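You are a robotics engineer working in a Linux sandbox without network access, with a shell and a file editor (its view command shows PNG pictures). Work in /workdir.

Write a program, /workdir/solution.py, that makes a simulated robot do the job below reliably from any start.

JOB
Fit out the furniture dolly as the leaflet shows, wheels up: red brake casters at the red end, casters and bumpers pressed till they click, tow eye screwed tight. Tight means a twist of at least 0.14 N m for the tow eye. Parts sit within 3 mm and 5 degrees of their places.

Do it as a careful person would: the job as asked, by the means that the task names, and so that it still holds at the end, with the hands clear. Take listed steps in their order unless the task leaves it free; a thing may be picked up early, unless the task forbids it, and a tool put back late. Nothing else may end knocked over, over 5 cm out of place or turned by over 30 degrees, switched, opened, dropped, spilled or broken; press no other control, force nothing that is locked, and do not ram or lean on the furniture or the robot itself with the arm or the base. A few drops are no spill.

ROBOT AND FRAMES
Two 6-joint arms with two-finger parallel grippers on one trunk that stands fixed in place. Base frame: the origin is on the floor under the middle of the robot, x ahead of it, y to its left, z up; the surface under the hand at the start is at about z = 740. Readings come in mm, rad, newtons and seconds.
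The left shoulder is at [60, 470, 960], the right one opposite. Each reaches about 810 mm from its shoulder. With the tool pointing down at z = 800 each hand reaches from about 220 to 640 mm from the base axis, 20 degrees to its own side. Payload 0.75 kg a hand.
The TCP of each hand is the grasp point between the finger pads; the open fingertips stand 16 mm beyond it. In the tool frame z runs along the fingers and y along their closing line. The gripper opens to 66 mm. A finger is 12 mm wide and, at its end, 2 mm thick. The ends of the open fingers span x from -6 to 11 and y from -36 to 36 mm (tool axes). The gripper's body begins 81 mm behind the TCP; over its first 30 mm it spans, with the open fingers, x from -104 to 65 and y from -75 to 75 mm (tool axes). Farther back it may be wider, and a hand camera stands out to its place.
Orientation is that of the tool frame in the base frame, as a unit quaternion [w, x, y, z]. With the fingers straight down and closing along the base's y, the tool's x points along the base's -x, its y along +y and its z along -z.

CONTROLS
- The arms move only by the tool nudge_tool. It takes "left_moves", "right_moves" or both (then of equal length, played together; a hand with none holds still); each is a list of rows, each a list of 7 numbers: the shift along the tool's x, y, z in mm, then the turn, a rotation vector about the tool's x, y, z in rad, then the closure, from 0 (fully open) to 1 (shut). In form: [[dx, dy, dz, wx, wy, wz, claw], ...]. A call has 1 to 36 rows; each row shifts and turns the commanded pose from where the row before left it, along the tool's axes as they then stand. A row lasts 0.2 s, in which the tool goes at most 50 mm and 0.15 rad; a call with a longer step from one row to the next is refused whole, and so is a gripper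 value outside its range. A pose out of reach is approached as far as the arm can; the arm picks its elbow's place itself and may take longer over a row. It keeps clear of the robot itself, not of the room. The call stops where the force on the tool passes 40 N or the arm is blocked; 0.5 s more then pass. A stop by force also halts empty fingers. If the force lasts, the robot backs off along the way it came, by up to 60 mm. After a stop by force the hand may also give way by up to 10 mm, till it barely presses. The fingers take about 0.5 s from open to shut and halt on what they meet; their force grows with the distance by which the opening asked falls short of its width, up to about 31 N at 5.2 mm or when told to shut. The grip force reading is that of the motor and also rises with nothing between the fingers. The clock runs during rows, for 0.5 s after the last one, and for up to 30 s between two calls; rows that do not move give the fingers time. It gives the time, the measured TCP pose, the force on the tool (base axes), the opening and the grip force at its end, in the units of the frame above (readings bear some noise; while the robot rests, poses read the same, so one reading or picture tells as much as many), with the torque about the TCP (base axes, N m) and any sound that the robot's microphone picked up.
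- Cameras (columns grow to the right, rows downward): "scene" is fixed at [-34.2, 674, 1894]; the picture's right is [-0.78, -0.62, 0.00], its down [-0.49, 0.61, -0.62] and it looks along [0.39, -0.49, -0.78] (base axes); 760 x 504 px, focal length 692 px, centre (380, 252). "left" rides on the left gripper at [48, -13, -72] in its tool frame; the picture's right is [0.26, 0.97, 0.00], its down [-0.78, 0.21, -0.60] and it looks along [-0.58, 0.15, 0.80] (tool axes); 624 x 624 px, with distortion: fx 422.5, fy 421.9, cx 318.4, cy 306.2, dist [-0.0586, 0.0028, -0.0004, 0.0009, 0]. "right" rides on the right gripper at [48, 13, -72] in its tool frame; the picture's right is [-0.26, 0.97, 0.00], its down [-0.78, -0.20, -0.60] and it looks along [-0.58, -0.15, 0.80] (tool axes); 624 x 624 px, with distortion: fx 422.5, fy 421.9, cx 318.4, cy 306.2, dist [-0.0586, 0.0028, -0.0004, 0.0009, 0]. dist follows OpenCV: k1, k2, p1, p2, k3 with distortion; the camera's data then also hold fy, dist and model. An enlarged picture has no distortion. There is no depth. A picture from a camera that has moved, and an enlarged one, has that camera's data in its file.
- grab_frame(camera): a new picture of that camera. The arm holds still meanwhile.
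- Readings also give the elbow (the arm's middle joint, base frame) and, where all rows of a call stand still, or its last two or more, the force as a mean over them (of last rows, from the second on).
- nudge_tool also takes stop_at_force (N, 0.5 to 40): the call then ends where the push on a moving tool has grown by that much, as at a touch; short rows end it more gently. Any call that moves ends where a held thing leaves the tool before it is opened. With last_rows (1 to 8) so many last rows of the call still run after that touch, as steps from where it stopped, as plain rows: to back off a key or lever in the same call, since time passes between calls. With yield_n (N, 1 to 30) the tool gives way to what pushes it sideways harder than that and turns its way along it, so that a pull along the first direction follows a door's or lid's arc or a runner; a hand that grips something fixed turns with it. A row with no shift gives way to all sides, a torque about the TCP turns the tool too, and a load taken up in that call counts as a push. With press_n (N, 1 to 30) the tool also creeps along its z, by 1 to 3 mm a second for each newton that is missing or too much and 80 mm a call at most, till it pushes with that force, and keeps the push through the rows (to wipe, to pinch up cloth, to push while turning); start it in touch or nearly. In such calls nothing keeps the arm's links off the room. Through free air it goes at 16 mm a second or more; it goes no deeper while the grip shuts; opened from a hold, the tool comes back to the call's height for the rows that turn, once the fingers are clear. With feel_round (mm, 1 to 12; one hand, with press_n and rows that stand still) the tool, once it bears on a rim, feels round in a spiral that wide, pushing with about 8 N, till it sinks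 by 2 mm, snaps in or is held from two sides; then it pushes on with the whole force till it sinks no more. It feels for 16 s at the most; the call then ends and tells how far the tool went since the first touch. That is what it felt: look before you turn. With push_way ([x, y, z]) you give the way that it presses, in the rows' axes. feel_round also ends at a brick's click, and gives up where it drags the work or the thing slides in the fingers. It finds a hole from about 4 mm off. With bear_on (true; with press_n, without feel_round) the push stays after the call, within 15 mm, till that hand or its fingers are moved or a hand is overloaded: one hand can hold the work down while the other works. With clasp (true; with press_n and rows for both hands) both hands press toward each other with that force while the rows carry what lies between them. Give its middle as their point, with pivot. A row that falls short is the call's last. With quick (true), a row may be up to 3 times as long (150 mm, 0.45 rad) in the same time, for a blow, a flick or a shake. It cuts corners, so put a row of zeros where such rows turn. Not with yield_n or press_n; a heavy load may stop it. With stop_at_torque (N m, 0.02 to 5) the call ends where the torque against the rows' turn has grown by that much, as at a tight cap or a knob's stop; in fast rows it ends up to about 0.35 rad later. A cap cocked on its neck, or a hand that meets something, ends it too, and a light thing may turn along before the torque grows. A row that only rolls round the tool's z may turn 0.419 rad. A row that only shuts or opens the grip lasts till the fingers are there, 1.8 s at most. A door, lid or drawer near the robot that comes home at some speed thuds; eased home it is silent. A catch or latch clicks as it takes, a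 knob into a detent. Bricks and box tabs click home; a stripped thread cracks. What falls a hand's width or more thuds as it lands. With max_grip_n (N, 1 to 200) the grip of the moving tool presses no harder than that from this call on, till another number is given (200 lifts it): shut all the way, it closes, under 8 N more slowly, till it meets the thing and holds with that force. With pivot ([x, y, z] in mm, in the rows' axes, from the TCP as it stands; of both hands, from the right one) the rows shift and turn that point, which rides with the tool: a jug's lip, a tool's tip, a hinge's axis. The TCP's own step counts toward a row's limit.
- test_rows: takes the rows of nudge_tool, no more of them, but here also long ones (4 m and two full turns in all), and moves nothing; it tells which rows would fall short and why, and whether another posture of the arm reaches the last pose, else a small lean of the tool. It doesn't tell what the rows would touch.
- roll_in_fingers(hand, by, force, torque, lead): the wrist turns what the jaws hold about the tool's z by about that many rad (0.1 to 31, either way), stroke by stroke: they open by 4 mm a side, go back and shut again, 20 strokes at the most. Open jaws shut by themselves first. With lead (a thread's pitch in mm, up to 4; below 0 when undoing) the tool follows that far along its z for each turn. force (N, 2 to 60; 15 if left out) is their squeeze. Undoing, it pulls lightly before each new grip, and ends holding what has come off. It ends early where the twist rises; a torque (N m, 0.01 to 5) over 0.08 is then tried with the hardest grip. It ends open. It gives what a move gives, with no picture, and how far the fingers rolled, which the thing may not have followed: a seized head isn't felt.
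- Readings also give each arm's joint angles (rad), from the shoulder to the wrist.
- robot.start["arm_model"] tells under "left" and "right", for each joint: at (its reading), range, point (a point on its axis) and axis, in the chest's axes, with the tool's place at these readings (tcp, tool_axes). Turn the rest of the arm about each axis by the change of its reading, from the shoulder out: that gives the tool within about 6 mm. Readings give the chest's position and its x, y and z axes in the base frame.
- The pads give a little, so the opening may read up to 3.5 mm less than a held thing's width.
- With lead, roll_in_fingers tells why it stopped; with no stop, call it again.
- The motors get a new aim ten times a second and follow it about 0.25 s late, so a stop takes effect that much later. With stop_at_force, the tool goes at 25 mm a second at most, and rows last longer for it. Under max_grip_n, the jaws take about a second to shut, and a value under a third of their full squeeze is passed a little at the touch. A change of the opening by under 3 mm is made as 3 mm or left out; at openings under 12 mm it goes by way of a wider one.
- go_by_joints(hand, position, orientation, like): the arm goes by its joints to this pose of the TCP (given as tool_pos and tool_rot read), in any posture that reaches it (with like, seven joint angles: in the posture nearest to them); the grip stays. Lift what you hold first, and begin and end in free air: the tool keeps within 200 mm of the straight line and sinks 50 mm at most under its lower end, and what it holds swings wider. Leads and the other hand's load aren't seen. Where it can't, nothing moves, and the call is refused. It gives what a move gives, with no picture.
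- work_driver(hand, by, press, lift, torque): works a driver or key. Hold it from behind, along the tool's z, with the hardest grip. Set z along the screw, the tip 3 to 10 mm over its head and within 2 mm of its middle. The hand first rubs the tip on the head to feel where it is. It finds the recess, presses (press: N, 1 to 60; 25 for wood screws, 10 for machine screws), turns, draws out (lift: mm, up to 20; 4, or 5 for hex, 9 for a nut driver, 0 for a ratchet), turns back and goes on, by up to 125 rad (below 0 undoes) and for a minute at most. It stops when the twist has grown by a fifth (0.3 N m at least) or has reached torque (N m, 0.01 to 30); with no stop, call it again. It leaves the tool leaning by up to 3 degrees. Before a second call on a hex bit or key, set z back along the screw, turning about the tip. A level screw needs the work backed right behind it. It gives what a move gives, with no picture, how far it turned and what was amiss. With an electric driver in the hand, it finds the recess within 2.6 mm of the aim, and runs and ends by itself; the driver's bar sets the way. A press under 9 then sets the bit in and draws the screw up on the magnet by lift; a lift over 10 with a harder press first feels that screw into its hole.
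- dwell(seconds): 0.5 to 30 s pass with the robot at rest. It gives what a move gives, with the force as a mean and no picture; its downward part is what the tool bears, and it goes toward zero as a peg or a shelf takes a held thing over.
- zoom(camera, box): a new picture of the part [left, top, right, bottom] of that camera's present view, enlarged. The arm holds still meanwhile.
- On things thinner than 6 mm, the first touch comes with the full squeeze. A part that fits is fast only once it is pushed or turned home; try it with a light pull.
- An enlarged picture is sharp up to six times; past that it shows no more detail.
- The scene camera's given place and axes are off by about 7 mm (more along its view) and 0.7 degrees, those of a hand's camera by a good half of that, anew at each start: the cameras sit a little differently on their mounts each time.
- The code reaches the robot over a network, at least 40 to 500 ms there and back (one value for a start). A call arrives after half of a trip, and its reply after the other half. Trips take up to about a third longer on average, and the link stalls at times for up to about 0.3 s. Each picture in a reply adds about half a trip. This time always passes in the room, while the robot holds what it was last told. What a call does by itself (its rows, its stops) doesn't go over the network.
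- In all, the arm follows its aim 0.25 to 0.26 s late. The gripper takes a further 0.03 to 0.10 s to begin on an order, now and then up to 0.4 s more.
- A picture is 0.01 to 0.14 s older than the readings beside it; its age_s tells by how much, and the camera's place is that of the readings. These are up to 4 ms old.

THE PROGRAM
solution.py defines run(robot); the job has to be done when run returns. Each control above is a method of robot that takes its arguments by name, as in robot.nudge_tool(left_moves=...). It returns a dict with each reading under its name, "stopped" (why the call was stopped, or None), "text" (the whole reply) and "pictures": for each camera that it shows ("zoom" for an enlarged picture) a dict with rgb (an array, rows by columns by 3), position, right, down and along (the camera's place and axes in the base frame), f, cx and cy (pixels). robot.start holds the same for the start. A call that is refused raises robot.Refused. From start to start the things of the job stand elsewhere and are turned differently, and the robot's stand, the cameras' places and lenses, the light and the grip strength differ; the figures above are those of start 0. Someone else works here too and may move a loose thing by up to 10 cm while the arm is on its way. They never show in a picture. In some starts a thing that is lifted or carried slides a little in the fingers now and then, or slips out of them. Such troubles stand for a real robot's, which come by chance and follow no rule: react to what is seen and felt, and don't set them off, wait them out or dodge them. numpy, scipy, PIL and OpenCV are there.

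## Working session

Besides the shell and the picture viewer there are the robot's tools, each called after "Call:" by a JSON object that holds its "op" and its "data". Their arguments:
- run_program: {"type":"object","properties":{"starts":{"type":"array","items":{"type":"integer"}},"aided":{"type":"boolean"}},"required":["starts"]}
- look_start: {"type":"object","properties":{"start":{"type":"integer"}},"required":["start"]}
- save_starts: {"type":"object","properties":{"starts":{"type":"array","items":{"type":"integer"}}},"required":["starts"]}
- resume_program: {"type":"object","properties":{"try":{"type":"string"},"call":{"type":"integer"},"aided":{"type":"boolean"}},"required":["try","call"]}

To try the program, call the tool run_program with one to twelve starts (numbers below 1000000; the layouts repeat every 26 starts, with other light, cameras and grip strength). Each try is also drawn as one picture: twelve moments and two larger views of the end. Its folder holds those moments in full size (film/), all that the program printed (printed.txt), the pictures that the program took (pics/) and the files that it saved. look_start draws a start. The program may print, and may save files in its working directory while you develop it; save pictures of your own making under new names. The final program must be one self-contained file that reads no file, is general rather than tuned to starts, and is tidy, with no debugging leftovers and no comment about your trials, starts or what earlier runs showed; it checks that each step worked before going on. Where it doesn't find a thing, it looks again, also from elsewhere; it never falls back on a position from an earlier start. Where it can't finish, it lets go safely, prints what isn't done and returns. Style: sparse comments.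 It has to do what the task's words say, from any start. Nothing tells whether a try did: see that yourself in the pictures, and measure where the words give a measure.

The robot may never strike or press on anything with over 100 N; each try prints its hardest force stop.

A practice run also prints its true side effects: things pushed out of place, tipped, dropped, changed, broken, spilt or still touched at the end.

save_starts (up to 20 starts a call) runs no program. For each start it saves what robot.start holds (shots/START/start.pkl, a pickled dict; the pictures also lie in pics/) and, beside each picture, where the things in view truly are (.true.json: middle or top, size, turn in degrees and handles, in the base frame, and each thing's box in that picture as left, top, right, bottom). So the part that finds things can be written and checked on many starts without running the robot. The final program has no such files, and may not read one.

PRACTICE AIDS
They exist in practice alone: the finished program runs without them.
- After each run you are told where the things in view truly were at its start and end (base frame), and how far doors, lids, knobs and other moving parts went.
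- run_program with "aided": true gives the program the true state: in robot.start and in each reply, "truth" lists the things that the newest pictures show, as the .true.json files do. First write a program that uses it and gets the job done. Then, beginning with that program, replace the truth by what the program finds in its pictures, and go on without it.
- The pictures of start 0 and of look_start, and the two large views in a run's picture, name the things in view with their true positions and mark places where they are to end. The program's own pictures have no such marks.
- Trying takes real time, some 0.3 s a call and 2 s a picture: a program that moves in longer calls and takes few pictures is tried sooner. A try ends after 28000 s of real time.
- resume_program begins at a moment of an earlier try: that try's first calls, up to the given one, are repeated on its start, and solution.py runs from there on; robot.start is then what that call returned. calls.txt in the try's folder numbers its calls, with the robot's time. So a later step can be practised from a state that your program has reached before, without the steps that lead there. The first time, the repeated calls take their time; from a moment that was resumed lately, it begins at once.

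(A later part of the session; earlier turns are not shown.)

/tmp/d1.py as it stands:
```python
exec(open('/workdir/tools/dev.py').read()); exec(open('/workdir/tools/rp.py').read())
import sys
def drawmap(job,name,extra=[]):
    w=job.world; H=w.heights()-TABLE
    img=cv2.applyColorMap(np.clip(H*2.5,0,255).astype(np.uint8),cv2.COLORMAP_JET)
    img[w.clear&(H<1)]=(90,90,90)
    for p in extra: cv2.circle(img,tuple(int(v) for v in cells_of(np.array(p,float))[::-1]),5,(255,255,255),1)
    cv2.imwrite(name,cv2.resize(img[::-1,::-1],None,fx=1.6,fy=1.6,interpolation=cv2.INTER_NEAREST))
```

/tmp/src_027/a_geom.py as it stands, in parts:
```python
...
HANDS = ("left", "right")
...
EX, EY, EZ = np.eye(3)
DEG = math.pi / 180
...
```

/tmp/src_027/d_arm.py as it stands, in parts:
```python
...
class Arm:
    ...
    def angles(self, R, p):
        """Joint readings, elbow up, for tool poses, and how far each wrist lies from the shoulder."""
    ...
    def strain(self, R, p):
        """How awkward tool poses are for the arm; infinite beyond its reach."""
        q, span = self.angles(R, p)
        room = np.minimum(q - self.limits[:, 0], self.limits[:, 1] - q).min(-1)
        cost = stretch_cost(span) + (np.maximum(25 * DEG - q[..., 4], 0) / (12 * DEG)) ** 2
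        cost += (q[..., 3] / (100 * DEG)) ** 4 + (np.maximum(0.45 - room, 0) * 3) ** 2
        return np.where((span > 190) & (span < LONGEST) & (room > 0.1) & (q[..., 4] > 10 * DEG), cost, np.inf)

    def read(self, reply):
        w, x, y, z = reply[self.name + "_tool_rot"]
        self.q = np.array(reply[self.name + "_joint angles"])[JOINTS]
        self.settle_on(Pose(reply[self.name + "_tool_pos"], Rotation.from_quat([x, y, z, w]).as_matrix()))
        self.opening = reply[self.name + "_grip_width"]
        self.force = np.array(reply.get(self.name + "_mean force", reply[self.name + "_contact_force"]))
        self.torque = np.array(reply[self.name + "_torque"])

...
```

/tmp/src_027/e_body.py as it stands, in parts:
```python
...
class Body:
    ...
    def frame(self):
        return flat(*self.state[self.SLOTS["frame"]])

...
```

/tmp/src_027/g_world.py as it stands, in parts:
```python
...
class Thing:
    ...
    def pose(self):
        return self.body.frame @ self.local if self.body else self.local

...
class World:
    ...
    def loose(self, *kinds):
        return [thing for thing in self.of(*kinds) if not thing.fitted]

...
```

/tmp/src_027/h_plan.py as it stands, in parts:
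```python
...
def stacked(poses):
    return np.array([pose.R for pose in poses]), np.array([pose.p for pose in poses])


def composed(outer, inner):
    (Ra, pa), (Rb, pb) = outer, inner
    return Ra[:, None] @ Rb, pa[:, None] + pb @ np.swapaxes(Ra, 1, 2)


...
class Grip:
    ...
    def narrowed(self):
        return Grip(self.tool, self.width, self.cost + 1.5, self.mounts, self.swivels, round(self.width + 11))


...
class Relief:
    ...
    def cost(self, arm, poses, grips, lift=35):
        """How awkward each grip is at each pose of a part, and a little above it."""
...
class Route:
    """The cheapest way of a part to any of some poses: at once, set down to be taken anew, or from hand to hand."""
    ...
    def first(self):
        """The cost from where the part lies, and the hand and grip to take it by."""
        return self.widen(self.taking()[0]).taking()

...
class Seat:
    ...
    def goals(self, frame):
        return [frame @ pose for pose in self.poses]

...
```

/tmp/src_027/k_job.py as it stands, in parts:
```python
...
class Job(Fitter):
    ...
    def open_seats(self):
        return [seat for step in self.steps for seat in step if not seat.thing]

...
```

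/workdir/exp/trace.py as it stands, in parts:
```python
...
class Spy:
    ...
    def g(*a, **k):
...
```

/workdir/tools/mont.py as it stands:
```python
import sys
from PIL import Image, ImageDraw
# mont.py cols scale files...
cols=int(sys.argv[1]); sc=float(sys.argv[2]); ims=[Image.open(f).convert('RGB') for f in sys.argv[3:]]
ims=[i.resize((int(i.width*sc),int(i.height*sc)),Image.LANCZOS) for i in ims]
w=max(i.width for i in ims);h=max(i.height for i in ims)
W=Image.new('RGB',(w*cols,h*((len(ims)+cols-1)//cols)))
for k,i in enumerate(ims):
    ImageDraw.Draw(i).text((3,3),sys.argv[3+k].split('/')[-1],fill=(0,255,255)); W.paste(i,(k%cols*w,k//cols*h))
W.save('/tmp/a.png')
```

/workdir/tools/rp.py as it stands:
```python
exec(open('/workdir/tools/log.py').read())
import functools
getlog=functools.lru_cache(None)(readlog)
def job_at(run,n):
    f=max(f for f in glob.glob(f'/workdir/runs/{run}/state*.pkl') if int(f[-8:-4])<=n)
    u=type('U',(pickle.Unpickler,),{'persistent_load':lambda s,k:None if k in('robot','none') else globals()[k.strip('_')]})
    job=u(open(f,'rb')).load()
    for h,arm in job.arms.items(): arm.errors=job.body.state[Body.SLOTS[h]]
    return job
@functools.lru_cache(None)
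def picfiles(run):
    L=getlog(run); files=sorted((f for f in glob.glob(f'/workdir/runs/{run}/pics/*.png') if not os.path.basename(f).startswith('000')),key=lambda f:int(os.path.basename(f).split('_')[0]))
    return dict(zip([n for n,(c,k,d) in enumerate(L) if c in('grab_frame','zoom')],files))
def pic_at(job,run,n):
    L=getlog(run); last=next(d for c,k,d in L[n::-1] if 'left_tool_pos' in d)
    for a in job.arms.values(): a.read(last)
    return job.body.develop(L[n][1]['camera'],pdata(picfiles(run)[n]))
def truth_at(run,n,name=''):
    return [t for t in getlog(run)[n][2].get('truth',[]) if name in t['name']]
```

```bash
cd /workdir; cat > /tmp/d4.py <<'E'
exec(open('/tmp/d1.py').read())
for run,n,kind in (('028_start25',401,'bushing'),('028_start21',1089,'brake caster')):
    job=job_at(run,n); w=job.world
    th=w.loose(kind)[0]; seat=[s for s in job.open_seats() if s.kind==kind][0]
    r=Route(w,th,seat.goals(job.body.frame)); print(run,r.first()[0],th.pose.p,th.pose.R.round(2), job.body.frame.p)
    for h in HANDS:
        arm=job.arms[h]; grips=r.grips
        R,p=composed(stacked([th.pose]),stacked([g.tool for g in grips]))
        st=arm.strain(R,p)[0]; st2=arm.strain(R,p+35*EZ)[0]; span=arm.angles(R,p)[1][0]; q=arm.angles(R,p)[0][0]
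        c=r.relief.cost(arm,[th.pose],[g.narrowed() for g in grips])[0]
        for k in np.argsort(span)[:10]:
            print(h,k,'span %.0f st %.1f %.1f cost %.1f togo %.1f'%(span[k],st[k],st2[k],c[k],r.to_go[h][k]),(q[k]/DEG).round(),R[0,k][:,2].round(2),grips[k].width)
E
python3 /tmp/d4.py; grep -n "^ *1088" -A14 runs/028_start21/trace.txt | cut -c1-200 | head -30
```

```text
028_start25 inf [652.17  39.85 768.07] [[ 1.   -0.02  0.01]
 [ 0.02  1.   -0.01]
 [-0.01  0.01  1.  ]] [476.83  30.28 740.  ]
left 98 span 555 st inf inf cost inf togo inf [  38.   74.   59. -163.   45.  167.] [ 0.88 -0.48 -0.01] 26.5
left 99 span 557 st inf inf cost inf togo inf [  38.   75.   58. -163.   45.  -13.] [ 0.88 -0.48 -0.01] 26.5
left 72 span 560 st inf inf cost inf togo inf [  30.   75.   56.  156.   45. -163.] [ 0.66 -0.75 -0.01] 26.5
left 73 span 562 st inf inf cost inf togo inf [ 30.  76.  56. 156.  45.  17.] [ 0.66 -0.75 -0.01] 26.5
left 79 span 570 st inf 1.2 cost inf togo 3.2 [  37.   65.   51.  -26.   16. -149.] [ 0.69 -0.37 -0.62] 26.5
left 78 span 574 st inf 1.3 cost inf togo 2.6 [ 37.  65.  49. -24.  18.  28.] [ 0.69 -0.37 -0.62] 26.5
left 53 span 574 st inf 1.2 cost inf togo 3.3 [ 31.  66.  49.  43.  21. 127.] [ 0.51 -0.59 -0.62] 26.5
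left 52 span 577 st inf 1.4 cost inf togo 2.6 [ 31.  66.  47.  41.  22. -50.] [ 0.51 -0.59 -0.62] 26.5
left 124 span 582 st inf inf cost inf togo inf [  45.   81.   43. -124.   50.  135.] [ 0.99 -0.16 -0.01] 26.5
left 125 span 584 st inf inf cost inf togo inf [  45.   82.   42. -124.   50.  -45.] [ 0.99 -0.16 -0.01] 26.5
right 176 span 601 st inf inf cost inf togo inf [  44.   89.   26. -150.   27.  154.] [ 0.86  0.52 -0.  ] 26.5
right 202 span 602 st inf inf cost inf togo inf [  37.   90.   25.  151.   28. -153.] [0.63 0.78 0.  ] 26.5
right 177 span 603 st inf inf cost inf togo inf [  44.   91.   23. -149.   27.  -27.] [ 0.86  0.52 -0.  ] 26.5
right 203 span 604 st inf inf cost inf togo inf [ 37.  92.  21. 150.  27.  28.] [0.63 0.78 0.  ] 26.5
right 157 span 615 st inf inf cost inf togo 7.6 [  43.   80.   19.  -16.   29. -157.] [ 0.67  0.41 -0.62] 26.5
right 183 span 616 st inf inf cost inf togo 7.6 [ 37.  80.  19.  24.  29. 152.] [ 0.49  0.62 -0.61] 26.5
right 156 span 619 st inf inf cost inf togo 6.8 [ 43.  80.  19. -16.  29.  22.] [ 0.67  0.41 -0.62] 26.5
right 182 span 619 st inf inf cost inf togo 7.1 [ 38.  80.  19.  23.  30. -28.] [ 0.49  0.62 -0.61] 26.5
right 150 span 631 st inf inf cost inf togo inf [  50.   92.   19. -112.   43.  121.] [ 0.98  0.19 -0.  ] 26.5
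right 151 span 633 st inf inf cost inf togo inf [  50.   92.   19. -112.   43.  -59.] [ 0.98  0.19 -0.  ] 26.5
028_start21 inf [ 580.63 -107.14  759.3 ] [[-0.98  0.11 -0.17]
 [-0.2  -0.61  0.77]
 [-0.02  0.78  0.62]] [391.95  85.76 740.  ]
left 27 span 562 st inf 1.6 cost inf togo 9.4 [ 51.  64.  55. -86.  15. 155.] [ 0.7  -0.51 -0.5 ] 25.3
left 26 span 563 st inf 1.6 cost inf togo 7.5 [ 52.  65.  55. -87.  15. -25.] [ 0.7  -0.51 -0.5 ] 25.3
left 24 span 567 st 2.3 1.5 cost inf togo 10.3 [  47.   64.   53.   30.   12. -143.] [ 0.49 -0.65 -0.57] 25.3
left 25 span 568 st 2.3 1.4 cost inf togo 10.0 [46. 64. 52. 30. 13. 36.] [ 0.49 -0.65 -0.57] 25.3
left 29 span 574 st inf inf cost inf togo 7.3 [ 56.  70.  48. -94.  34. 164.] [ 0.86 -0.34 -0.38] 25.3
left 28 span 577 st inf inf cost inf togo 7.3 [ 57.  71.  47. -93.  34. -17.] [ 0.86 -0.34 -0.38] 25.3
left 14 span 583 st inf inf cost inf togo 1.2 [ 49.  70.  43. -27.  12. -86.] [ 0.61 -0.58 -0.54] 25.3
left 15 span 583 st inf inf cost inf togo 0.5 [ 48.  70.  43. -24.  12.  91.] [ 0.61 -0.58 -0.54] 25.3
left 17 span 584 st inf inf cost inf togo 0.9 [ 52.  72.  42. -74.  19. 142.] [ 0.74 -0.48 -0.48] 25.3
left 16 span 584 st inf inf cost inf togo 1.9 [ 52.  72.  42. -74.  20. -38.] [ 0.74 -0.48 -0.48] 25.3
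right 57 span 524 st 1.7 1.2 cost inf togo inf [21. 60. 72. 99. 56. 67.] [ 0.11  0.94 -0.33] 49.0
right 56 span 525 st 1.6 1.2 cost inf togo inf [  21.   60.   71.   98.   56. -112.] [ 0.11  0.94 -0.33] 49.0
right 30 span 528 st 1.7 1.2 cost inf togo 3.8 [  54.   63.   70.  -94.   61. -104.] [ 0.96 -0.14 -0.24] 25.3
right 31 span 532 st 1.7 1.2 cost inf togo 3.8 [ 54.  63.  69. -93.  61.  75.] [ 0.96 -0.14 -0.24] 25.3
right 20 span 557 st inf 1.2 cost inf togo 3.2 [  53.   67.   58.  -78.   64. -119.] [ 0.89 -0.29 -0.35] 25.3
right 21 span 562 st inf 1.3 cost inf togo 3.6 [ 53.  68.  56. -78.  64.  60.] [ 0.89 -0.29 -0.35] 25.3
right 95 span 567 st 0.5 0.4 cost inf togo inf [40. 55. 53. -5. 54. 98.] [ 0.33  0.11 -0.94] 49.0
right 28 span 567 st inf 1.2 cost inf togo 3.6 [  55.   67.   53.  -72.   69. -125.] [ 0.86 -0.34 -0.38] 25.3
right 92 span 567 st 0.5 0.5 cost inf togo inf [  33.   56.   53.   23.   54. -105.] [ 0.12  0.38 -0.92] 49.0
right 94 span 568 st 0.5 0.5 cost inf togo inf [ 40.  56.  53.  -5.  54. -81.] [ 0.33  0.11 -0.94] 49.0
1984:1088 1996    . frame 0.91/266 moved [-0.2 -0.3  0. ] 0deg true[-7, 6, 0]/0
1985:1088 1996    . brake caster 0.82/237 moved [ 0.9  0.3 -0. ] 1deg true[-7, 5, 0]/0
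1986:1088 1996    . brake caster 0.83/238 moved [ 1.   0.4 -8.3] 1deg true[-8, 5, 0]/0
1987:1088 1996    . brake caster 0.38/116 moved [ 0.7  1.6 -4.6] 2deg true[-8, 4, -11]/0
1988:1088 1996   sits R brake caster(473,-40,51|29/0) seat[125, 82] = -0.3
1989:1088 1996  press_home = True
1990:1088 1996  === fill brake caster cpu 279
1991:1088 1996   first  = (inf left grip54)
1992:1088 1996  cheapest seat[125, -82] = (inf brake caster(581,-107,19|-168/52))
1993:1088 1996  shift_frame seat[125, -82] inf
1994:1088 1996    first  = (inf left grip54)
1995:1088 1996   cheapest seat[125, -82] = (inf brake caster(581,-107,19|-168/52))
1996:1088 1996    first  = (inf left grip54)
1997:1088 1996   cheapest seat[125, -82] = (inf brake caster(581,-107,19|-168/52))
1998:1088 1996    first  = (inf left grip54)
1999:1088 1996   cheapest seat[125, -82] = (inf brake caster(581,-107,19|-168/52))
2000:1088 1996    first  = (inf left grip54)
2001:1088 1996   cheapest seat[125, -82] = (inf brake caster(581,-107,19|-168/52))
2002:1088 1996  shift_frame = False
2003:1088 1996  take brake caster(581,-107,19|-168/52) True
2004:1088 1996   grasp brake caster(581,-107,19|-168/52) True
2005:1088 1996    first  = (inf left grip54)
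2006-1090 2008    . brake caster 0.18/38 moved [-11.   -3.3  -3.7] 6deg true[13, 15, -9]/91
2007-1090 2008    . brake caster 0.30/72 moved [ -6.3  -2.9 -23.8] 34deg true[11, 19, 13]/91
2008-1090 2008    first  = (inf left grip54)
2009-1090 2008   !! Trouble grasp the brake caster cannot be reached
2010-1090 2008  empty_hands 
2011-1090 2008   come_up 
2012-1092 2015  === fill brake caster cpu 289
2013-1092 2015   first  = (inf left grip54)
```

```bash
cd /workdir; cat > /tmp/d5.py <<'E'
exec(open('/tmp/d1.py').read())
run='028_start21'; job=job_at(run,1089); print(job.arms['left'].limits/DEG, job.arms['left'].errors[:6]/DEG)
E
python3 /tmp/d5.py; grep -n "brake caster" runs/028_start21/trace.txt | grep -v cheapest | cut -c1-150 | awk 'NR<12 || /^[0-9]*: *(109[0-9]|11[0-4][0-9]) /' | head -50; ls runs/028_start21/v109* runs/028_start21/v11[0-4]*; python3 tools/mont.py 2 1 runs/028_start21/v1090.jpg runs/028_start21/v1095.jpg
```

```text
[[-175.  175.]
 [-104.   70.]
 [   2.  178.]
 [-175.  175.]
 [-105.  126.]
 [-175.  175.]] [-0.34 -0.09  0.07  2.03 -2.14  1.41]
72:  42   82   . brake caster 0.82/97 moved [-0.4 -0.1 -1.3] 0deg true[-3, 6, 2]/0
73:  42   82   . brake caster 0.85/119 moved [-0.3 -1.  -0.9] 1deg true[-4, 6, 2]/0
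74:  42   82   . brake caster 0.78/73 moved [-0.5 -0.4 -0.6] 1deg true[-3, 6, 2]/0
75:  42   82   . brake caster 0.86/81 moved [-0.   0.3 -0.1] 0deg true[-4, 5, 1]/0
76:  42   82   . brake caster 0.61/64 moved [ 0.5 -1.1  0.3] 2deg true[-4, 7, 1]/0
77:  42   82   . brake caster 0.82/75 moved [-0.4  0.2 -0.1] 1deg true[-4, 5, 1]/0
78:  42   82   . brake caster 0.26/40 moved [ 0.4 -1.6 -0.6] 10deg true[-30, 5, 14]/49
79:  42   82   . brake caster 0.30/54 moved [-2.2  5.6  0.5] 10deg true[-7, 7, 13]/49
80:  42   82   . brake caster 0.26/32 moved [  3.3 -11.6   0. ] 4deg true[-35, 16, 13]/49
81:  42   82   . brake caster 0.31/42 moved [  4.2 -11.2  -0.4] 6deg true[-15, 23, 14]/49
82:  42   82   . brake caster 0.24/15 moved [1.5 7.9 1.9] 5deg true[-35, -3, 11]/49
2006:1090 2008    . brake caster 0.18/38 moved [-11.   -3.3  -3.7] 6deg true[13, 15, -9]/91
2007:1090 2008    . brake caster 0.30/72 moved [ -6.3  -2.9 -23.8] 34deg true[11, 19, 13]/91
2009:1090 2008   !! Trouble grasp the brake caster cannot be reached
2012:1092 2015  === fill brake caster cpu 289
2021:1092 2015  take brake caster(582,-91,13|-112/88) True
2022:1092 2015   grasp brake caster(582,-91,13|-112/88) True
2025:1095 2032    . brake caster 0.90/226 moved [ 0.9 10.9 -0.7] 15deg true[-5, 6, 3]/91
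2026:1095 2032    . brake caster 0.90/225 moved [ 2.5 11.4 -0.2] 15deg true[-5, 6, 3]/91
2027:1095 2032    . brake caster 0.59/153 moved [ 0.5 12.2  0.5] 15deg true[-5, -16, 0]/91
2029:1095 2032   !! Trouble grasp the brake caster cannot be reached
2032:1097 2036  === fill brake caster cpu 294
2041:1097 2036  take brake caster(581,-92,12|-113/89) True
2042:1097 2036   grasp brake caster(581,-92,12|-113/89) True
2045:1099 2040    . brake caster 0.89/227 moved [ 3.  11.4  0.9] 15deg true[-6, 6, 2]/91
2046:1099 2040    . brake caster 0.89/231 moved [ 2.6 11.5  0.2] 15deg true[-6, 6, 2]/91
2047:1099 2040    . brake caster 0.59/149 moved [ 0.5 12.   0.3] 15deg true[-5, -16, 0]/91
2049:1099 2040   !! Trouble grasp the brake caster cannot be reached
2052:1101 2044  === fill brake caster cpu 299
2059:1101 2044  take brake caster(581,-92,13|-113/90) True
2060:1101 2044   grasp brake caster(581,-92,13|-113/90) True
2063:1103 2048    . brake caster 0.89/226 moved [ 2.4 11.6 -0.4] 15deg true[-5, 6, 2]/91
2064:1103 2048    . brake caster 0.89/228 moved [ 2.5 11.7 -0.2] 15deg true[-5, 6, 2]/91
2065:1103 2048    . brake caster 0.59/154 moved [ 0.4 12.5  0.3] 16deg true[-5, -16, 0]/91
2067:1103 2048   !! Trouble grasp the brake caster cannot be reached
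2070:1105 2051  === fill brake caster cpu 303
2077:1105 2051  take brake caster(581,-92,13|-113/89) True
2078:1105 2051   grasp brake caster(581,-92,13|-113/89) True
2081:1107 2055    . brake caster 0.87/220 moved [ 2.4 11.1  0.1] 15deg true[-5, 7, 2]/91
2082:1107 2055    . brake caster 0.89/227 moved [ 2.5 11.6 -0. ] 15deg true[-5, 6, 2]/91
2083:1107 2055    . brake caster 0.59/152 moved [ 0.4 12.5  0.3] 16deg true[-5, -16, 0]/91
2085:1107 2055   !! Trouble grasp the brake caster cannot be reached
2088:1109 2059  === fill brake caster cpu 306
2097:1109 2059  take brake caster(581,-92,13|-113/89) True
2098:1109 2059   grasp brake caster(581,-92,13|-113/89) True
2101:1111 2063    . brake caster 0.89/225 moved [ 2.8 11.9 -0.4] 15deg true[-5, 6, 3]/91
2102:1111 2063    . brake caster 0.88/226 moved [ 2.5 11.5 -0.1] 15deg true[-5, 6, 3]/91
2103:1111 2063    . brake caster 0.59/152 moved [ 0.5 12.2  0.5] 16deg true[-5, -16, 0]/91
2105:1111 2063   !! Trouble grasp the brake caster cannot be reached
2108:1113 2067  === fill brake caster cpu 311
runs/028_start21/v1090.jpg
runs/028_start21/v1095.jpg
runs/028_start21/v1099.jpg
runs/028_start21/v1103.jpg
runs/028_start21/v1107.jpg
runs/028_start21/v1111.jpg
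runs/028_start21/v1115.jpg
runs/028_start21/v1119.jpg
runs/028_start21/v1123.jpg
runs/028_start21/v1127.jpg
runs/028_start21/v1131.jpg
runs/028_start21/v1135.jpg
runs/028_start21/v1139.jpg
```

View /tmp/a.png

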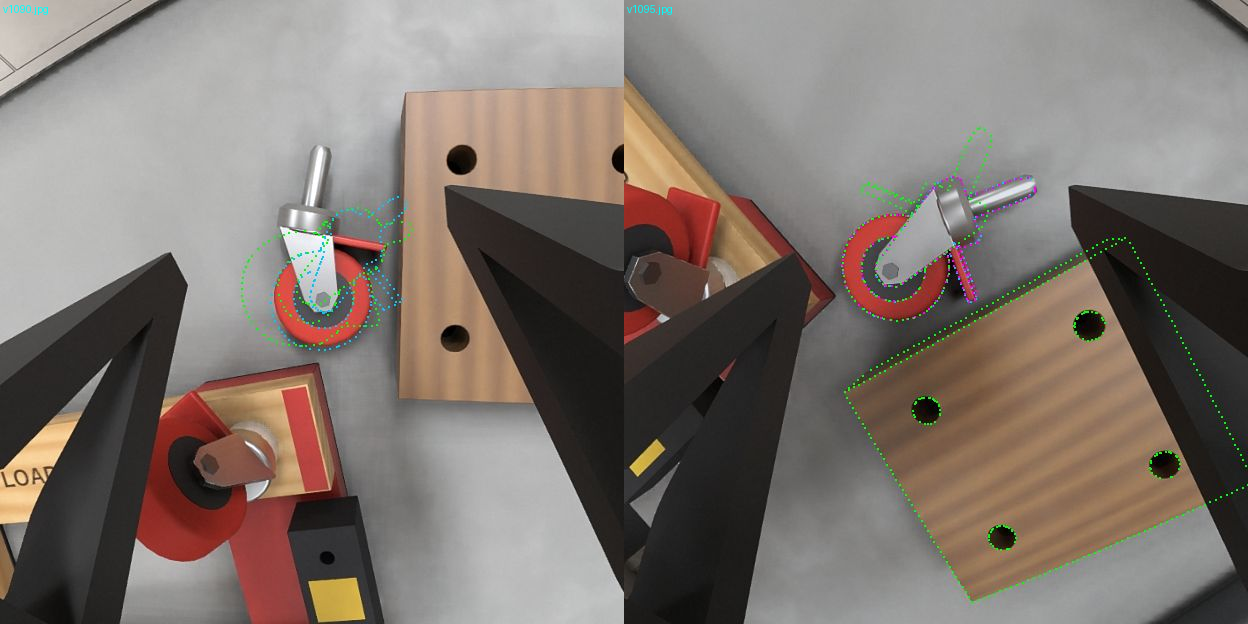

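```bash
cd /workdir; tr() { awk -v a=$2 -v b=$3 '$1>=a && $1<=b' runs/028_start$1/trace.txt; }; tr 21 295 425 | grep -E "first|next|set_down|take|!!|cheapest|grip " | cut -c1-140 | head -48; echo; tr 25 56 150 | grep -E "first|next|set_down|take|!!|cheapest|grip |shift" | cut -c1-140 | head -60
```

```text
 295  663  cheapest seat[125, 82] = (1.2 bushing(489,296,36|-149/0))
 295  663  take bushing(489,296,36|-149/0) True
 295  663    first  = (1.2 left grip42)
 297  668    first  = (4.2 left grip-0)
 301  675    grip [26.4]
 303  676  next left = (4.2 rest (487,296,36|-60/0) None)
 303  676  set_down L (487,296,36|-60/0)
 320  702  take bushing(488,296,35|-60/0) True
 320  702    first  = (1.2 left grip42)
 322  709    first  = (4.2 left grip-0)
 327  716    grip [26.4]
 329  718  next left = (4.2 rest (488,295,36|60/0) None)
 329  718  set_down L (488,295,36|60/0)
 344  743  take bushing(487,295,36|60/0) True
 344  743    first  = (1.2 left grip42)
 346  748    first  = (4.2 left grip-0)
 350  756    grip [26.7]
 352  757  next left = (4.2 rest (487,295,36|180/0) None)
 352  757  set_down L (487,295,36|180/0)
 367  781  take bushing(486,297,36|179/0) True
 367  781    first  = (1.2 left grip42)
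 369  787    first  = (4.2 left grip-0)
 377  798    grip [26.7]
 379  799  next left = (4.2 rest (486,295,36|180/0) None)
 379  799  set_down L (486,295,36|180/0)
 394  819  take bushing(485,294,36|180/0) True
 394  819    first  = (1.2 left grip42)
 396  822    first  = (4.2 left grip-0)
 400  830    grip [26.4]
 402  831  next left = (4.2 rest (485,294,36|60/0) None)
 402  831  set_down L (485,294,36|60/0)
 417  854  take bushing(483,295,35|60/0) True
 417  854    first  = (1.2 left grip42)
 419  857    first  = (inf left grip52)
 419  857   !! Trouble grasp the bushing cannot be reached
 421  860  cheapest seat[125, 82] = (1.2 bushing(392,393,28|-0/0))
 421  860  take bushing(392,393,28|-0/0) True
 421  860    first  = (1.2 left grip42)
 423  863    first  = (1.2 left grip42)

  56  197  cheapest seat[-152, 0] = (0.0 bumper(340,322,-0|113/1))
  56  197  take bumper(340,322,-0|113/1) True
  56  197    first  = (0.0 left grip15)
  59  215    first  = (0.0 left grip15)
  62  219   !! Trouble grasp the bumper is not between the fingers
  64  222  cheapest seat[-152, 0] = (0.0 bumper(340,320,-2|113/1))
  64  222  take bumper(340,320,-2|113/1) True
  64  222    first  = (0.0 left grip15)
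  66  228    first  = (7.4 left grip-135)
  70  236    grip [31.9]
  72  237  next left = (5.8 rest (344,42,40|120/90) None)
  72  237  set_down L (344,42,40|120/90)
  79  252  take bumper(344,42,40|120/90) True
  79  252    first  = (0.9 left grip38)
  81  259    first  = (3.8 left grip-54)
  86  269    grip [31.9]
  88  270  next left = (3.7 rest (346,-0,40|90/90) None)
  88  270  set_down L (346,-0,40|90/90)
  96  286  take bumper(346,-0,40|90/90) True
  96  286    first  = (0.6 left grip38)
  98  293    first  = (6.6 right grip135)
 103  309    grip [31.9]
 105  310  next right = (7.0 rest (344,-106,40|60/90) None)
 105  310  set_down R (344,-106,40|60/90)
 113  326  take bumper(344,-106,40|60/90) True
 113  326    first  = (0.9 left grip38)
 117  344    first  = (3.7 right grip-54)
 125  368    grip [31.9]
 127  369  next right = (3.7 rest (346,-0,40|90/90) None)
 127  369  set_down R (346,-0,40|90/90)
 134  385  take bumper(346,-0,40|90/90) True
 134  385    first  = (0.6 left grip38)
 137  398    first  = (1.2 left grip38)
 145  406    grip [0.0]
 147  410   !! Trouble grasp the bumper was not gripped well
 149  413   first  = (inf left grip54)
 149  413   first  = (inf left grip54)
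 149  413  cheapest seat[152, 0] = (inf bumper(341,-245,-2|139/1))
 149  413  shift_frame seat[152, 0] inf
 149  413   cheapest seat[152, 0] = (0.9 bumper(341,-245,-2|139/1))
```

```bash
cd /workdir; tr() { awk -v a=$2 -v b=$3 '$1>=a && $1<=b' runs/028_start$1/trace.txt; }; tr 23 150 235 | cut -c1-170 | head -110
```

```text
 150  318    . frame 0.95/526 moved [-0.1  0.1  0.4] 0deg true[6, 0, 0]/0
 150  318    . bumper 0.87/331 moved [-0.2  0.1 -0. ] 0deg true[5, 0, 0]/0
 150  318    . bumper 0.87/332 moved [-0.2  0.1 -8. ] 0deg true[5, 0, 0]/0
 150  318    . bumper 0.33/135 moved [ 0.2 -1.4 -7.3] 0deg true[5, 2, -9]/0
 150  318   sits R bumper(499,-17,22|-82/0) seat[-152, 0] = 0.0
 150  318  press_home = True
 150  318  === fill eye cpu 253
 150  318  cheapest seat[0, -82] = (3.1 eye(623,381,34|88/2))
 150  318  draw_near eye(623,381,34|88/2)
 150  318  draw_near = False
 150  318  take eye(623,381,34|88/2) True
 150  318   grasp eye(623,381,34|88/2) True
 150  318    first  = (3.1 left grip-0)
 153  331    . bushing block 0.94/290 moved [ 3.8 -1.4  1.1] 0deg true[7, -1, 1]/0
 153  331    . eye 0.46/117 moved [ 4.4  8.7 -0. ] 3deg true[-18, -14, 1]/0
 153  331    . bushing 0.76/63 moved [ 3.9 -0.6 -3.1] 2deg true[8, -1, 3]/0
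 153  331    . eye 0.48/112 moved [ 5.1 18.9 -0. ] 1deg true[-18, -24, 1]/0
 153  331    . eye 0.81/157 moved [0.5 0.1 0.3] 2deg true[6, -1, 1]/0
 153  331    first  = (2.9 left grip-0)
 155  335    . eye 0.71/233 moved [ 0.4 -0.1 -0.9] 1deg true[6, -1, 2]/0
 158  338    trim 2 [0.8 1.4 4. ] -> [-0.5  0.9 -1.3]
 159  340    grip [7.0]
 159  340   grasp = L
 161  341  next left = (2.8 goal (560,145,41|-46/0) None)
 161  341  screw_in L (560,145,41|-46/0) seat[0, -82]
 161  341   start_eye L (560,145,41|119/0)
 161  341    approach L (560,145,41|119/0) 16.0
 163  344     . frame 0.98/226 moved [ 1.2 -0.2  0.3] 0deg true[5, 0, 0]/0
 165  346    . frame 1.01/181 moved [ 2.3 -0.6 -0.2] 0deg true[4, 0, 0]/0
 166  348    lower to 16.0 f0: rad -4.1 tan 2.3 h 13.9 0.2deg F [ 7.8 -5.2  0.5] open 7.0
 167  350    lower to 16.0 f0: rad 3.0 tan -1.0 h 23.4 0.7deg F [ 2.6 -1.3  3.1] open 7.0
 168  350    . frame 0.97/256 moved [-0.1  0.3  0.7] 0deg true[5, 0, -1]/0
 169  352    lower to 16.0 f0: rad 2.5 tan -0.6 h 18.4 0.3deg F [-1.5  0.6  2.5] open 7.0
 170  354    lower to 16.0 f0: rad 2.0 tan 1.4 h 17.8 0.2deg F [ 1.9 -1.4  2.7] open 7.0
 171  356    lower to 4.0 f0: rad -0.5 tan -1.1 h 9.9 0.3deg F [ 6.3 -3.7  8.8] open 7.0
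 172  358    lower to 3.9 f0: rad 0.4 tan -1.2 h 9.7 0.4deg F [-1.4  0.2  7.6] open 7.0
 173  359    lower to 3.7 f2: rad 1.1 tan -1.1 h 9.4 0.8deg F [11.5 -8.4 13.4] open 7.0
 175  360    . frame 0.99/181 moved [ 0.9 -0.3 -0.4] 0deg true[5, 0, 0]/0
 176  363    lower to 14.4 f0: rad 0.8 tan 0.7 h 14.8 0.1deg F [ 1.9 -1.1  2.5] open 7.0
 177  364    lower to 14.4 f0: rad 0.1 tan -2.2 h 11.7 0.2deg F [-8.1  5.5  1.3] open 7.0
 178  367    lower to 2.4 f0: rad 1.8 tan -0.6 h 9.0 0.5deg F [ 3.6 -2.5  9. ] open 7.0
 179  368    lower to 3.4 f0: rad 1.6 tan -0.7 h 9.2 0.5deg F [-14.    8.1   5.7] open 7.0
 180  369    lower to 3.4 f2: rad 1.7 tan -0.7 h 8.8 0.7deg F [10.3 -8.  13.8] open 7.0
 181  371    lower to 3.4 f3: rad 1.8 tan -0.8 h 8.8 0.6deg F [ 7.4 -5.9 14.2] open 7.0
 182  376    turned: rad -1.7 tan 0.1 h 6.3 0.6deg F [-18.7  11.4  10.5] open 7.0
 183  381    turned: rad 2.9 tan 0.4 h 5.6 0.7deg F [11.1 -7.  10.2] open 7.0
 183  381   start_eye = (560,144,41|164/0)
 185  385   tighten L eye(560,144,48|164/0) seat[0, -82]
 186  385     . frame 0.95/681 moved [-0.5 -0.  -0.2] 0deg true[6, 0, 0]/0
 186  385     . eye 0.95/234 moved [-0.3  0.4  3. ] 77deg true[6, -1, 0]/0
 186  385    see_eye_in L eye(560,144,48|164/0) seat[0, -82] = 6.5
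 189  393    trim 2 [ -4.3   2.7 -19.5] -> [ 1.3 -0.5  0.2]
 190  395    grip [5.9]
 191  402    wind L 2.8 2.0 = False
 193  411    trim 0 [-1.   0.2  0.1] -> [-1.   0.2  0.1]
 194  412    grip [6.2]
 195  420    wind L 2.8 0.0 = False
 200  432    trim 3 [1.2 0.4 3.5] -> [ 1.6 -0.5  4.3]
 201  434    grip [6.8]
 202  441    wind L 2.8 0.0 = False
 207  452    trim 3 [ 3.3 -0.1 11.9] -> [ -3.8   2.2 -19.3]
 208  454    grip [0.0]
 210  457     . frame 0.95/345 moved [ 6.  -1.1  1.9] 1deg true[2, 1, -2]/0
 210  457     . eye 0.94/217 moved [ 1.2 -0.4  1. ] 81deg true[6, 1, 0]/0
 210  457    see_eye_in L eye(560,144,46|-15/0) seat[0, -82] = 4.5
 214  462    trim 3 [ -3.6   2.7 -13.6] -> [ 6.4 -2.9 23.5]
 215  463    grip [13.5]
 217  466     . frame 0.95/285 moved [ 0.1 -0.4 -0.5] 1deg true[8, 0, 0]/0
 217  466     . eye 0.78/247 moved [ 0.1  0.6 -2.9] 80deg true[8, -1, 4]/0
 217  466    see_eye_in L eye(562,143,46|169/0) seat[0, -82] = 0.6
 218  468      STOPPED stopped in row 2 (left hand): the force on the tool passed its limit at 40 N (the readings
 218  468   !! Lost tighten stopped in row 2 (left hand): the force on the tool passed its limit at 40 N (th
 218  468  come_up 
 219  469     STOPPED stopped in row 3 (left hand): the force on the tool passed its limit at 40 N (the readings
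 219  469  !! Lost come_up stopped in row 3 (left hand): the force on the tool passed its limit at 40 N (th
 219  469  come_up 
 220  470     STOPPED stopped in row 2 (left hand): the force on the tool passed its limit at 40 N (the readings
 220  470  !! Lost come_up stopped in row 2 (left hand): the force on the tool passed its limit at 40 N (th
 220  470  come_up 
 222  472     STOPPED stopped in row 2 (left hand): the force on the tool passed its limit at 40 N (the readings
 222  472  find_anew 
 222  472   scene_views 
 227  478   scene_views = 
```

```bash
cd /workdir; tr() { awk -v a=$2 -v b=$3 '$1>=a && $1<=b' runs/028_start$1/trace.txt; }; tr 25 57 72 | cut -c1-140 | head -40; tr 25 134 147 | cut -c1-140;  tr 21 646 700 | cut -c1-140 | head -60; ls runs/028_start25/v00[5-7]* runs/028_start25/v01[34]*; python3 tools/mont.py 3 0.8 runs/028_start25/v0059.jpg runs/028_start25/v006[126].jpg runs/028_start25/v013[79].jpg runs/028_start25/v014*.jpg
```

```text
  59  215    . bumper 0.91/270 moved [-0.5 -1.3 -1.2] 1deg true[-3, 1, 2]/0
  59  215    . bumper 0.93/275 moved [-0.  -0.  -0.2] 0deg true[-3, 2, 2]/0
  59  215    . bumper 0.90/140 moved [-0.1 -0.4 -1.1] 0deg true[-2, 2, 3]/0
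  59  215    first  = (0.0 left grip15)
  61  218    . bumper 0.04/19 moved [-0.  -3.8  1.2] 4deg true[4, -76, 1]/0
  62  219   !! Trouble grasp the bumper is not between the fingers
  62  219  empty_hands 
  62  219   come_up 
  64  222  === fill bumper cpu 357
  64  222  cheapest seat[-152, 0] = (0.0 bumper(340,320,-2|113/1))
  64  222  take bumper(340,320,-2|113/1) True
  64  222   grasp bumper(340,320,-2|113/1) True
  64  222    first  = (0.0 left grip15)
  66  228    . bumper 0.10/29 moved [-8.2 -0.7 -0.1] 23deg true[13, -79, 2]/0
  66  228    . bumper 0.10/31 moved [-8.2 -3.7 -0.3] 23deg true[13, -76, 2]/0
  66  228    . bumper 0.18/28 moved [-8.1 -0.5 -0.1] 23deg true[13, -79, 2]/0
  66  228    first  = (7.4 left grip-135)
  68  233    . bumper 0.87/208 moved [ 0.2 -0.1  1.3] 0deg true[-3, 1, 1]/0
  69  234    trim 0 [-0.5 -0.  -0.3] -> [-0.5 -0.  -0.3]
  70  236    grip [31.9]
  70  236   grasp = L
  72  237   . bumper 0.78/136 moved [ 1.5  1.6 -1.4] 0deg true[-4, 0, 3]/0
  72  237  next left = (5.8 rest (344,42,40|120/90) None)
  72  237  set_down L (344,42,40|120/90)
 134  385  take bumper(346,-0,40|90/90) True
 134  385   grasp bumper(346,-0,40|90/90) True
 134  385    first  = (0.6 left grip38)
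 137  398    . bushing 0.87/73 moved [-0.1  0.7 -0.8] 1deg true[-2, 0, 3]/0
 137  398    . bumper 0.90/85 moved [ 0.  -1.  -1.2] 1deg true[0, 1, 1]/90
 137  398    . bumper 0.88/82 moved [ 0.1 -0.1 -0.4] 0deg true[0, 1, 2]/90
 137  398    . bumper 0.88/82 moved [-0.  -0.1 -0.4] 0deg true[0, 1, 2]/90
 137  398    first  = (1.2 left grip38)
 139  400    . bumper 0.78/177 moved [ 0.2 -0.   1.2] 1deg true[0, 1, 0]/90
 144  404    trim 4 [  0.3  -0.4 -69.3] -> [  0.3  -0.5 -69.2]
 145  406    grip [0.0]
 147  410   !! Trouble grasp the bumper was not gripped well
 147  410  empty_hands 
 147  410   come_up 
 646 1234  shift_frame = True
 646 1234  === fill plain caster cpu 195
 646 1234  cheapest seat[-125, -82] = (3.4 plain caster(498,-132,33|-13/0))
 646 1234  take plain caster(498,-132,33|-13/0) True
 646 1234   grasp plain caster(498,-132,33|-13/0) True
 646 1234    first  = (3.4 right grip46)
 648 1239    . caster block 0.98/231 moved [  1.8 -10.2  -0.5] 1deg true[-6, 8, 1]/0
 648 1239    . brake caster 0.82/91 moved [-3.4  7.6  0.9] 1deg true[-6, 9, 2]/0
 648 1239    . brake caster 0.17/25 moved [10.2  1.   1.5] 38deg true[-6, 18, -15]/91
 648 1239    . plain caster 0.74/127 moved [ 3.  -0.7 -3.3] 1deg true[-10, 8, 5]/0
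 648 1239    . plain caster 0.74/134 moved [-0.6  0.3  0.6] 0deg true[-9, 7, 4]/0
 648 1239    first  = (3.4 right grip46)
 650 1244    . plain caster 0.65/244 moved [-2.6  1.9  3.5] 1deg true[-7, 5, 0]/0
 653 1247    trim 2 [1.5 0.3 0.7] -> [ 0.2  0.7 -0.3]
 654 1248    grip [25.4]
 654 1248   grasp = R
 656 1250   . plain caster 0.68/181 moved [-1.3  0.1  0.5] 2deg true[-6, 6, -1]/0
 656 1250  next right = (3.3 goal (311,212,51|77/0) None)
 656 1250  press_home R (311,212,51|77/0) seat[-125, -82]
 656 1250   enter R (311,212,51|77/0)
 656 1250    approach R (311,212,51|77/0) 35.0
 658 1257     . frame 0.98/136 moved [0.4 0.6 1.6] 0deg true[-7, 4, -2]/0
 658 1257     . plain caster 0.75/158 moved [-0.4 -0.3  0.4] 1deg true[-7, 5, -1]/2
 660 1259    . frame 0.99/67 moved [-0.4 -0.3  0.4] 0deg true[-7, 5, 0]/0
 660 1259    . plain caster 0.67/135 moved [ 0.2 -0.2 -0. ] 0deg true[-7, 5, -1]/3
 661 1261    lower to 35.0 f0: rad -0.0 tan 2.1 h 35.3 0.5deg F [1.5 2.4 2.5] open 25.4
 662 1263    lower to 35.0 f0: rad -0.5 tan -0.9 h 32.6 0.4deg F [-2.1 -4.7  1.8] open 25.4
 663 1265    lower to 23.0 f0: rad 4.2 tan -1.8 h 31.2 1.0deg F [0.8 1.8 6.5] open 25.4
 664 1266    lower to 25.2 f0: rad 3.5 tan -1.3 h 31.2 0.9deg F [-1.7 -6.6  4.5] open 25.4
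 665 1268    lower to 25.2 f2: rad 2.9 tan -1.0 h 31.0 0.6deg F [-1.7 -5.   6.3] open 25.4
 666 1269    lower to 25.0 f3: rad 2.9 tan -1.0 h 30.9 0.7deg F [-0.1 -1.6  8. ] open 25.4
 667 1272    stir: rad 2.1 tan -0.7 h 31.0 0.4deg F [ -5.1 -12.9   7.8] open 25.4
 668 1274    lower to 25.0 f0: rad 3.7 tan 0.1 h 31.0 0.8deg F [1.  0.8 4.7] open 25.4
 669 1275    lower to 25.0 f2: rad 3.5 tan 0.1 h 30.9 0.7deg F [3.6 5.7 7.4] open 25.4
 670 1277    lower to 24.9 f3: rad 3.6 tan 0.2 h 30.8 0.8deg F [2.6 2.9 8.5] open 25.4
 672 1278    . frame 0.93/73 moved [0.  0.  0.1] 0deg true[-7, 5, 0]/0
 672 1278    . plain caster 0.48/90 moved [1.1 1.2 0.1] 3deg true[-9, 5, -1]/2
 672 1278    . plain caster 0.59/107 moved [ 1.4  3.5 -1.2] 7deg true[-9, 4, 0]/2
 672 1278    . plain caster 0.54/97 moved [ -2.3 -11.2  -1.9] 25deg true[-8, 5, -2]/2
 673 1281    lower to 35.0 f0: rad 3.5 tan 1.1 h 39.4 0.7deg F [ -8.3 -21.6  -0.9] open 25.4
 674 1283    lower to 35.0 f0: rad -1.0 tan -0.5 h 31.4 0.2deg F [3.6 8.7 1.5] open 25.4
 675 1283    . frame 0.95/88 moved [ 0.4 -0.2  0.4] 0deg true[-7, 5, 0]/0
 675 1283    . plain caster 0.60/121 moved [ 0.3  1.1 -0.8] 2deg true[-9, 3, 0]/3
 675 1283    . plain caster 0.64/128 moved [ 0.5  1.6 -1. ] 3deg true[-9, 2, 1]/3
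 675 1283    . plain caster 0.64/129 moved [ -3.1 -12.8  -4.1] 33deg true[-9, 2, 0]/3
 675 1283   !! Slid enter 
 675 1283  next right = (6.5 rest (499,-143,33|-30/0) None)
 675 1283  set_down R (499,-143,33|-30/0)
 675 1283   stand_in R (499,-143,33|-30/0)
 675 1283    enter R (499,-143,33|-30/0)
 675 1283     approach R (499,-143,33|-30/0) 35.0
 677 1292      . caster block 0.98/283 moved [-0.8 -0.1 -1.4] 1deg true[-5, 7, 3]/0
 677 1292      . plain caster 0.60/152 moved [-1.4  1.6  1. ] 4deg true[-7, 7, 2]/6
 677 1292      . plain caster 0.66/164 moved [-2.5  2.5  1.3] 8deg true[-7, 7, 2]/6
 677 1292      . plain caster 0.51/119 moved [-3.6  3.1 -7.5] 1deg true[-12, 10, 7]/6
 679 1295     . caster block 0.90/272 moved [-0.3  0.   0.1] 0deg true[-5, 7, 3]/0
 679 1295     . plain caster 0.67/184 moved [-2.3  1.2  1.2] 4deg true[-6, 6, 1]/2
 680 1297     lower to 35.0 f0: rad 0.1 tan 1.2 h 35.0 0.1deg F [2.  2.5 2.4] open 25.4
 681 1299     lower to 35.0 f0: rad -0.4 tan -0.9 h 33.5 0.1deg F [-1.4 -0.5  1.8] open 25.4
 682 1299     . caster block 0.93/248 moved [-0.2  0.2 -0.2] 0deg true[-5, 7, 3]/0
runs/028_start25/v0052.jpg
runs/028_start25/v0054.jpg
runs/028_start25/v0056.jpg
runs/028_start25/v0059.jpg
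runs/028_start25/v0061.jpg
runs/028_start25/v0066.jpg
runs/028_start25/v0068.jpg
runs/028_start25/v0072.jpg
runs/028_start25/v0074.jpg
runs/028_start25/v0137.jpg
runs/028_start25/v0139.jpgTraceback (most recent call last):
  File "/workdir/tools/mont.py", line 4, in <module>
    cols=int(sys.argv[1]); sc=float(sys.argv[2]); ims=[Image.open(f).convert('RGB') for f in sys.argv[3:]]
                                                       ~~~~~~~~~~^^^
    fp = builtins.open(filename, "rb")
FileNotFoundError: [Errno 2] No such file or directory: 'runs/028_start25/v014*.jpg'
```

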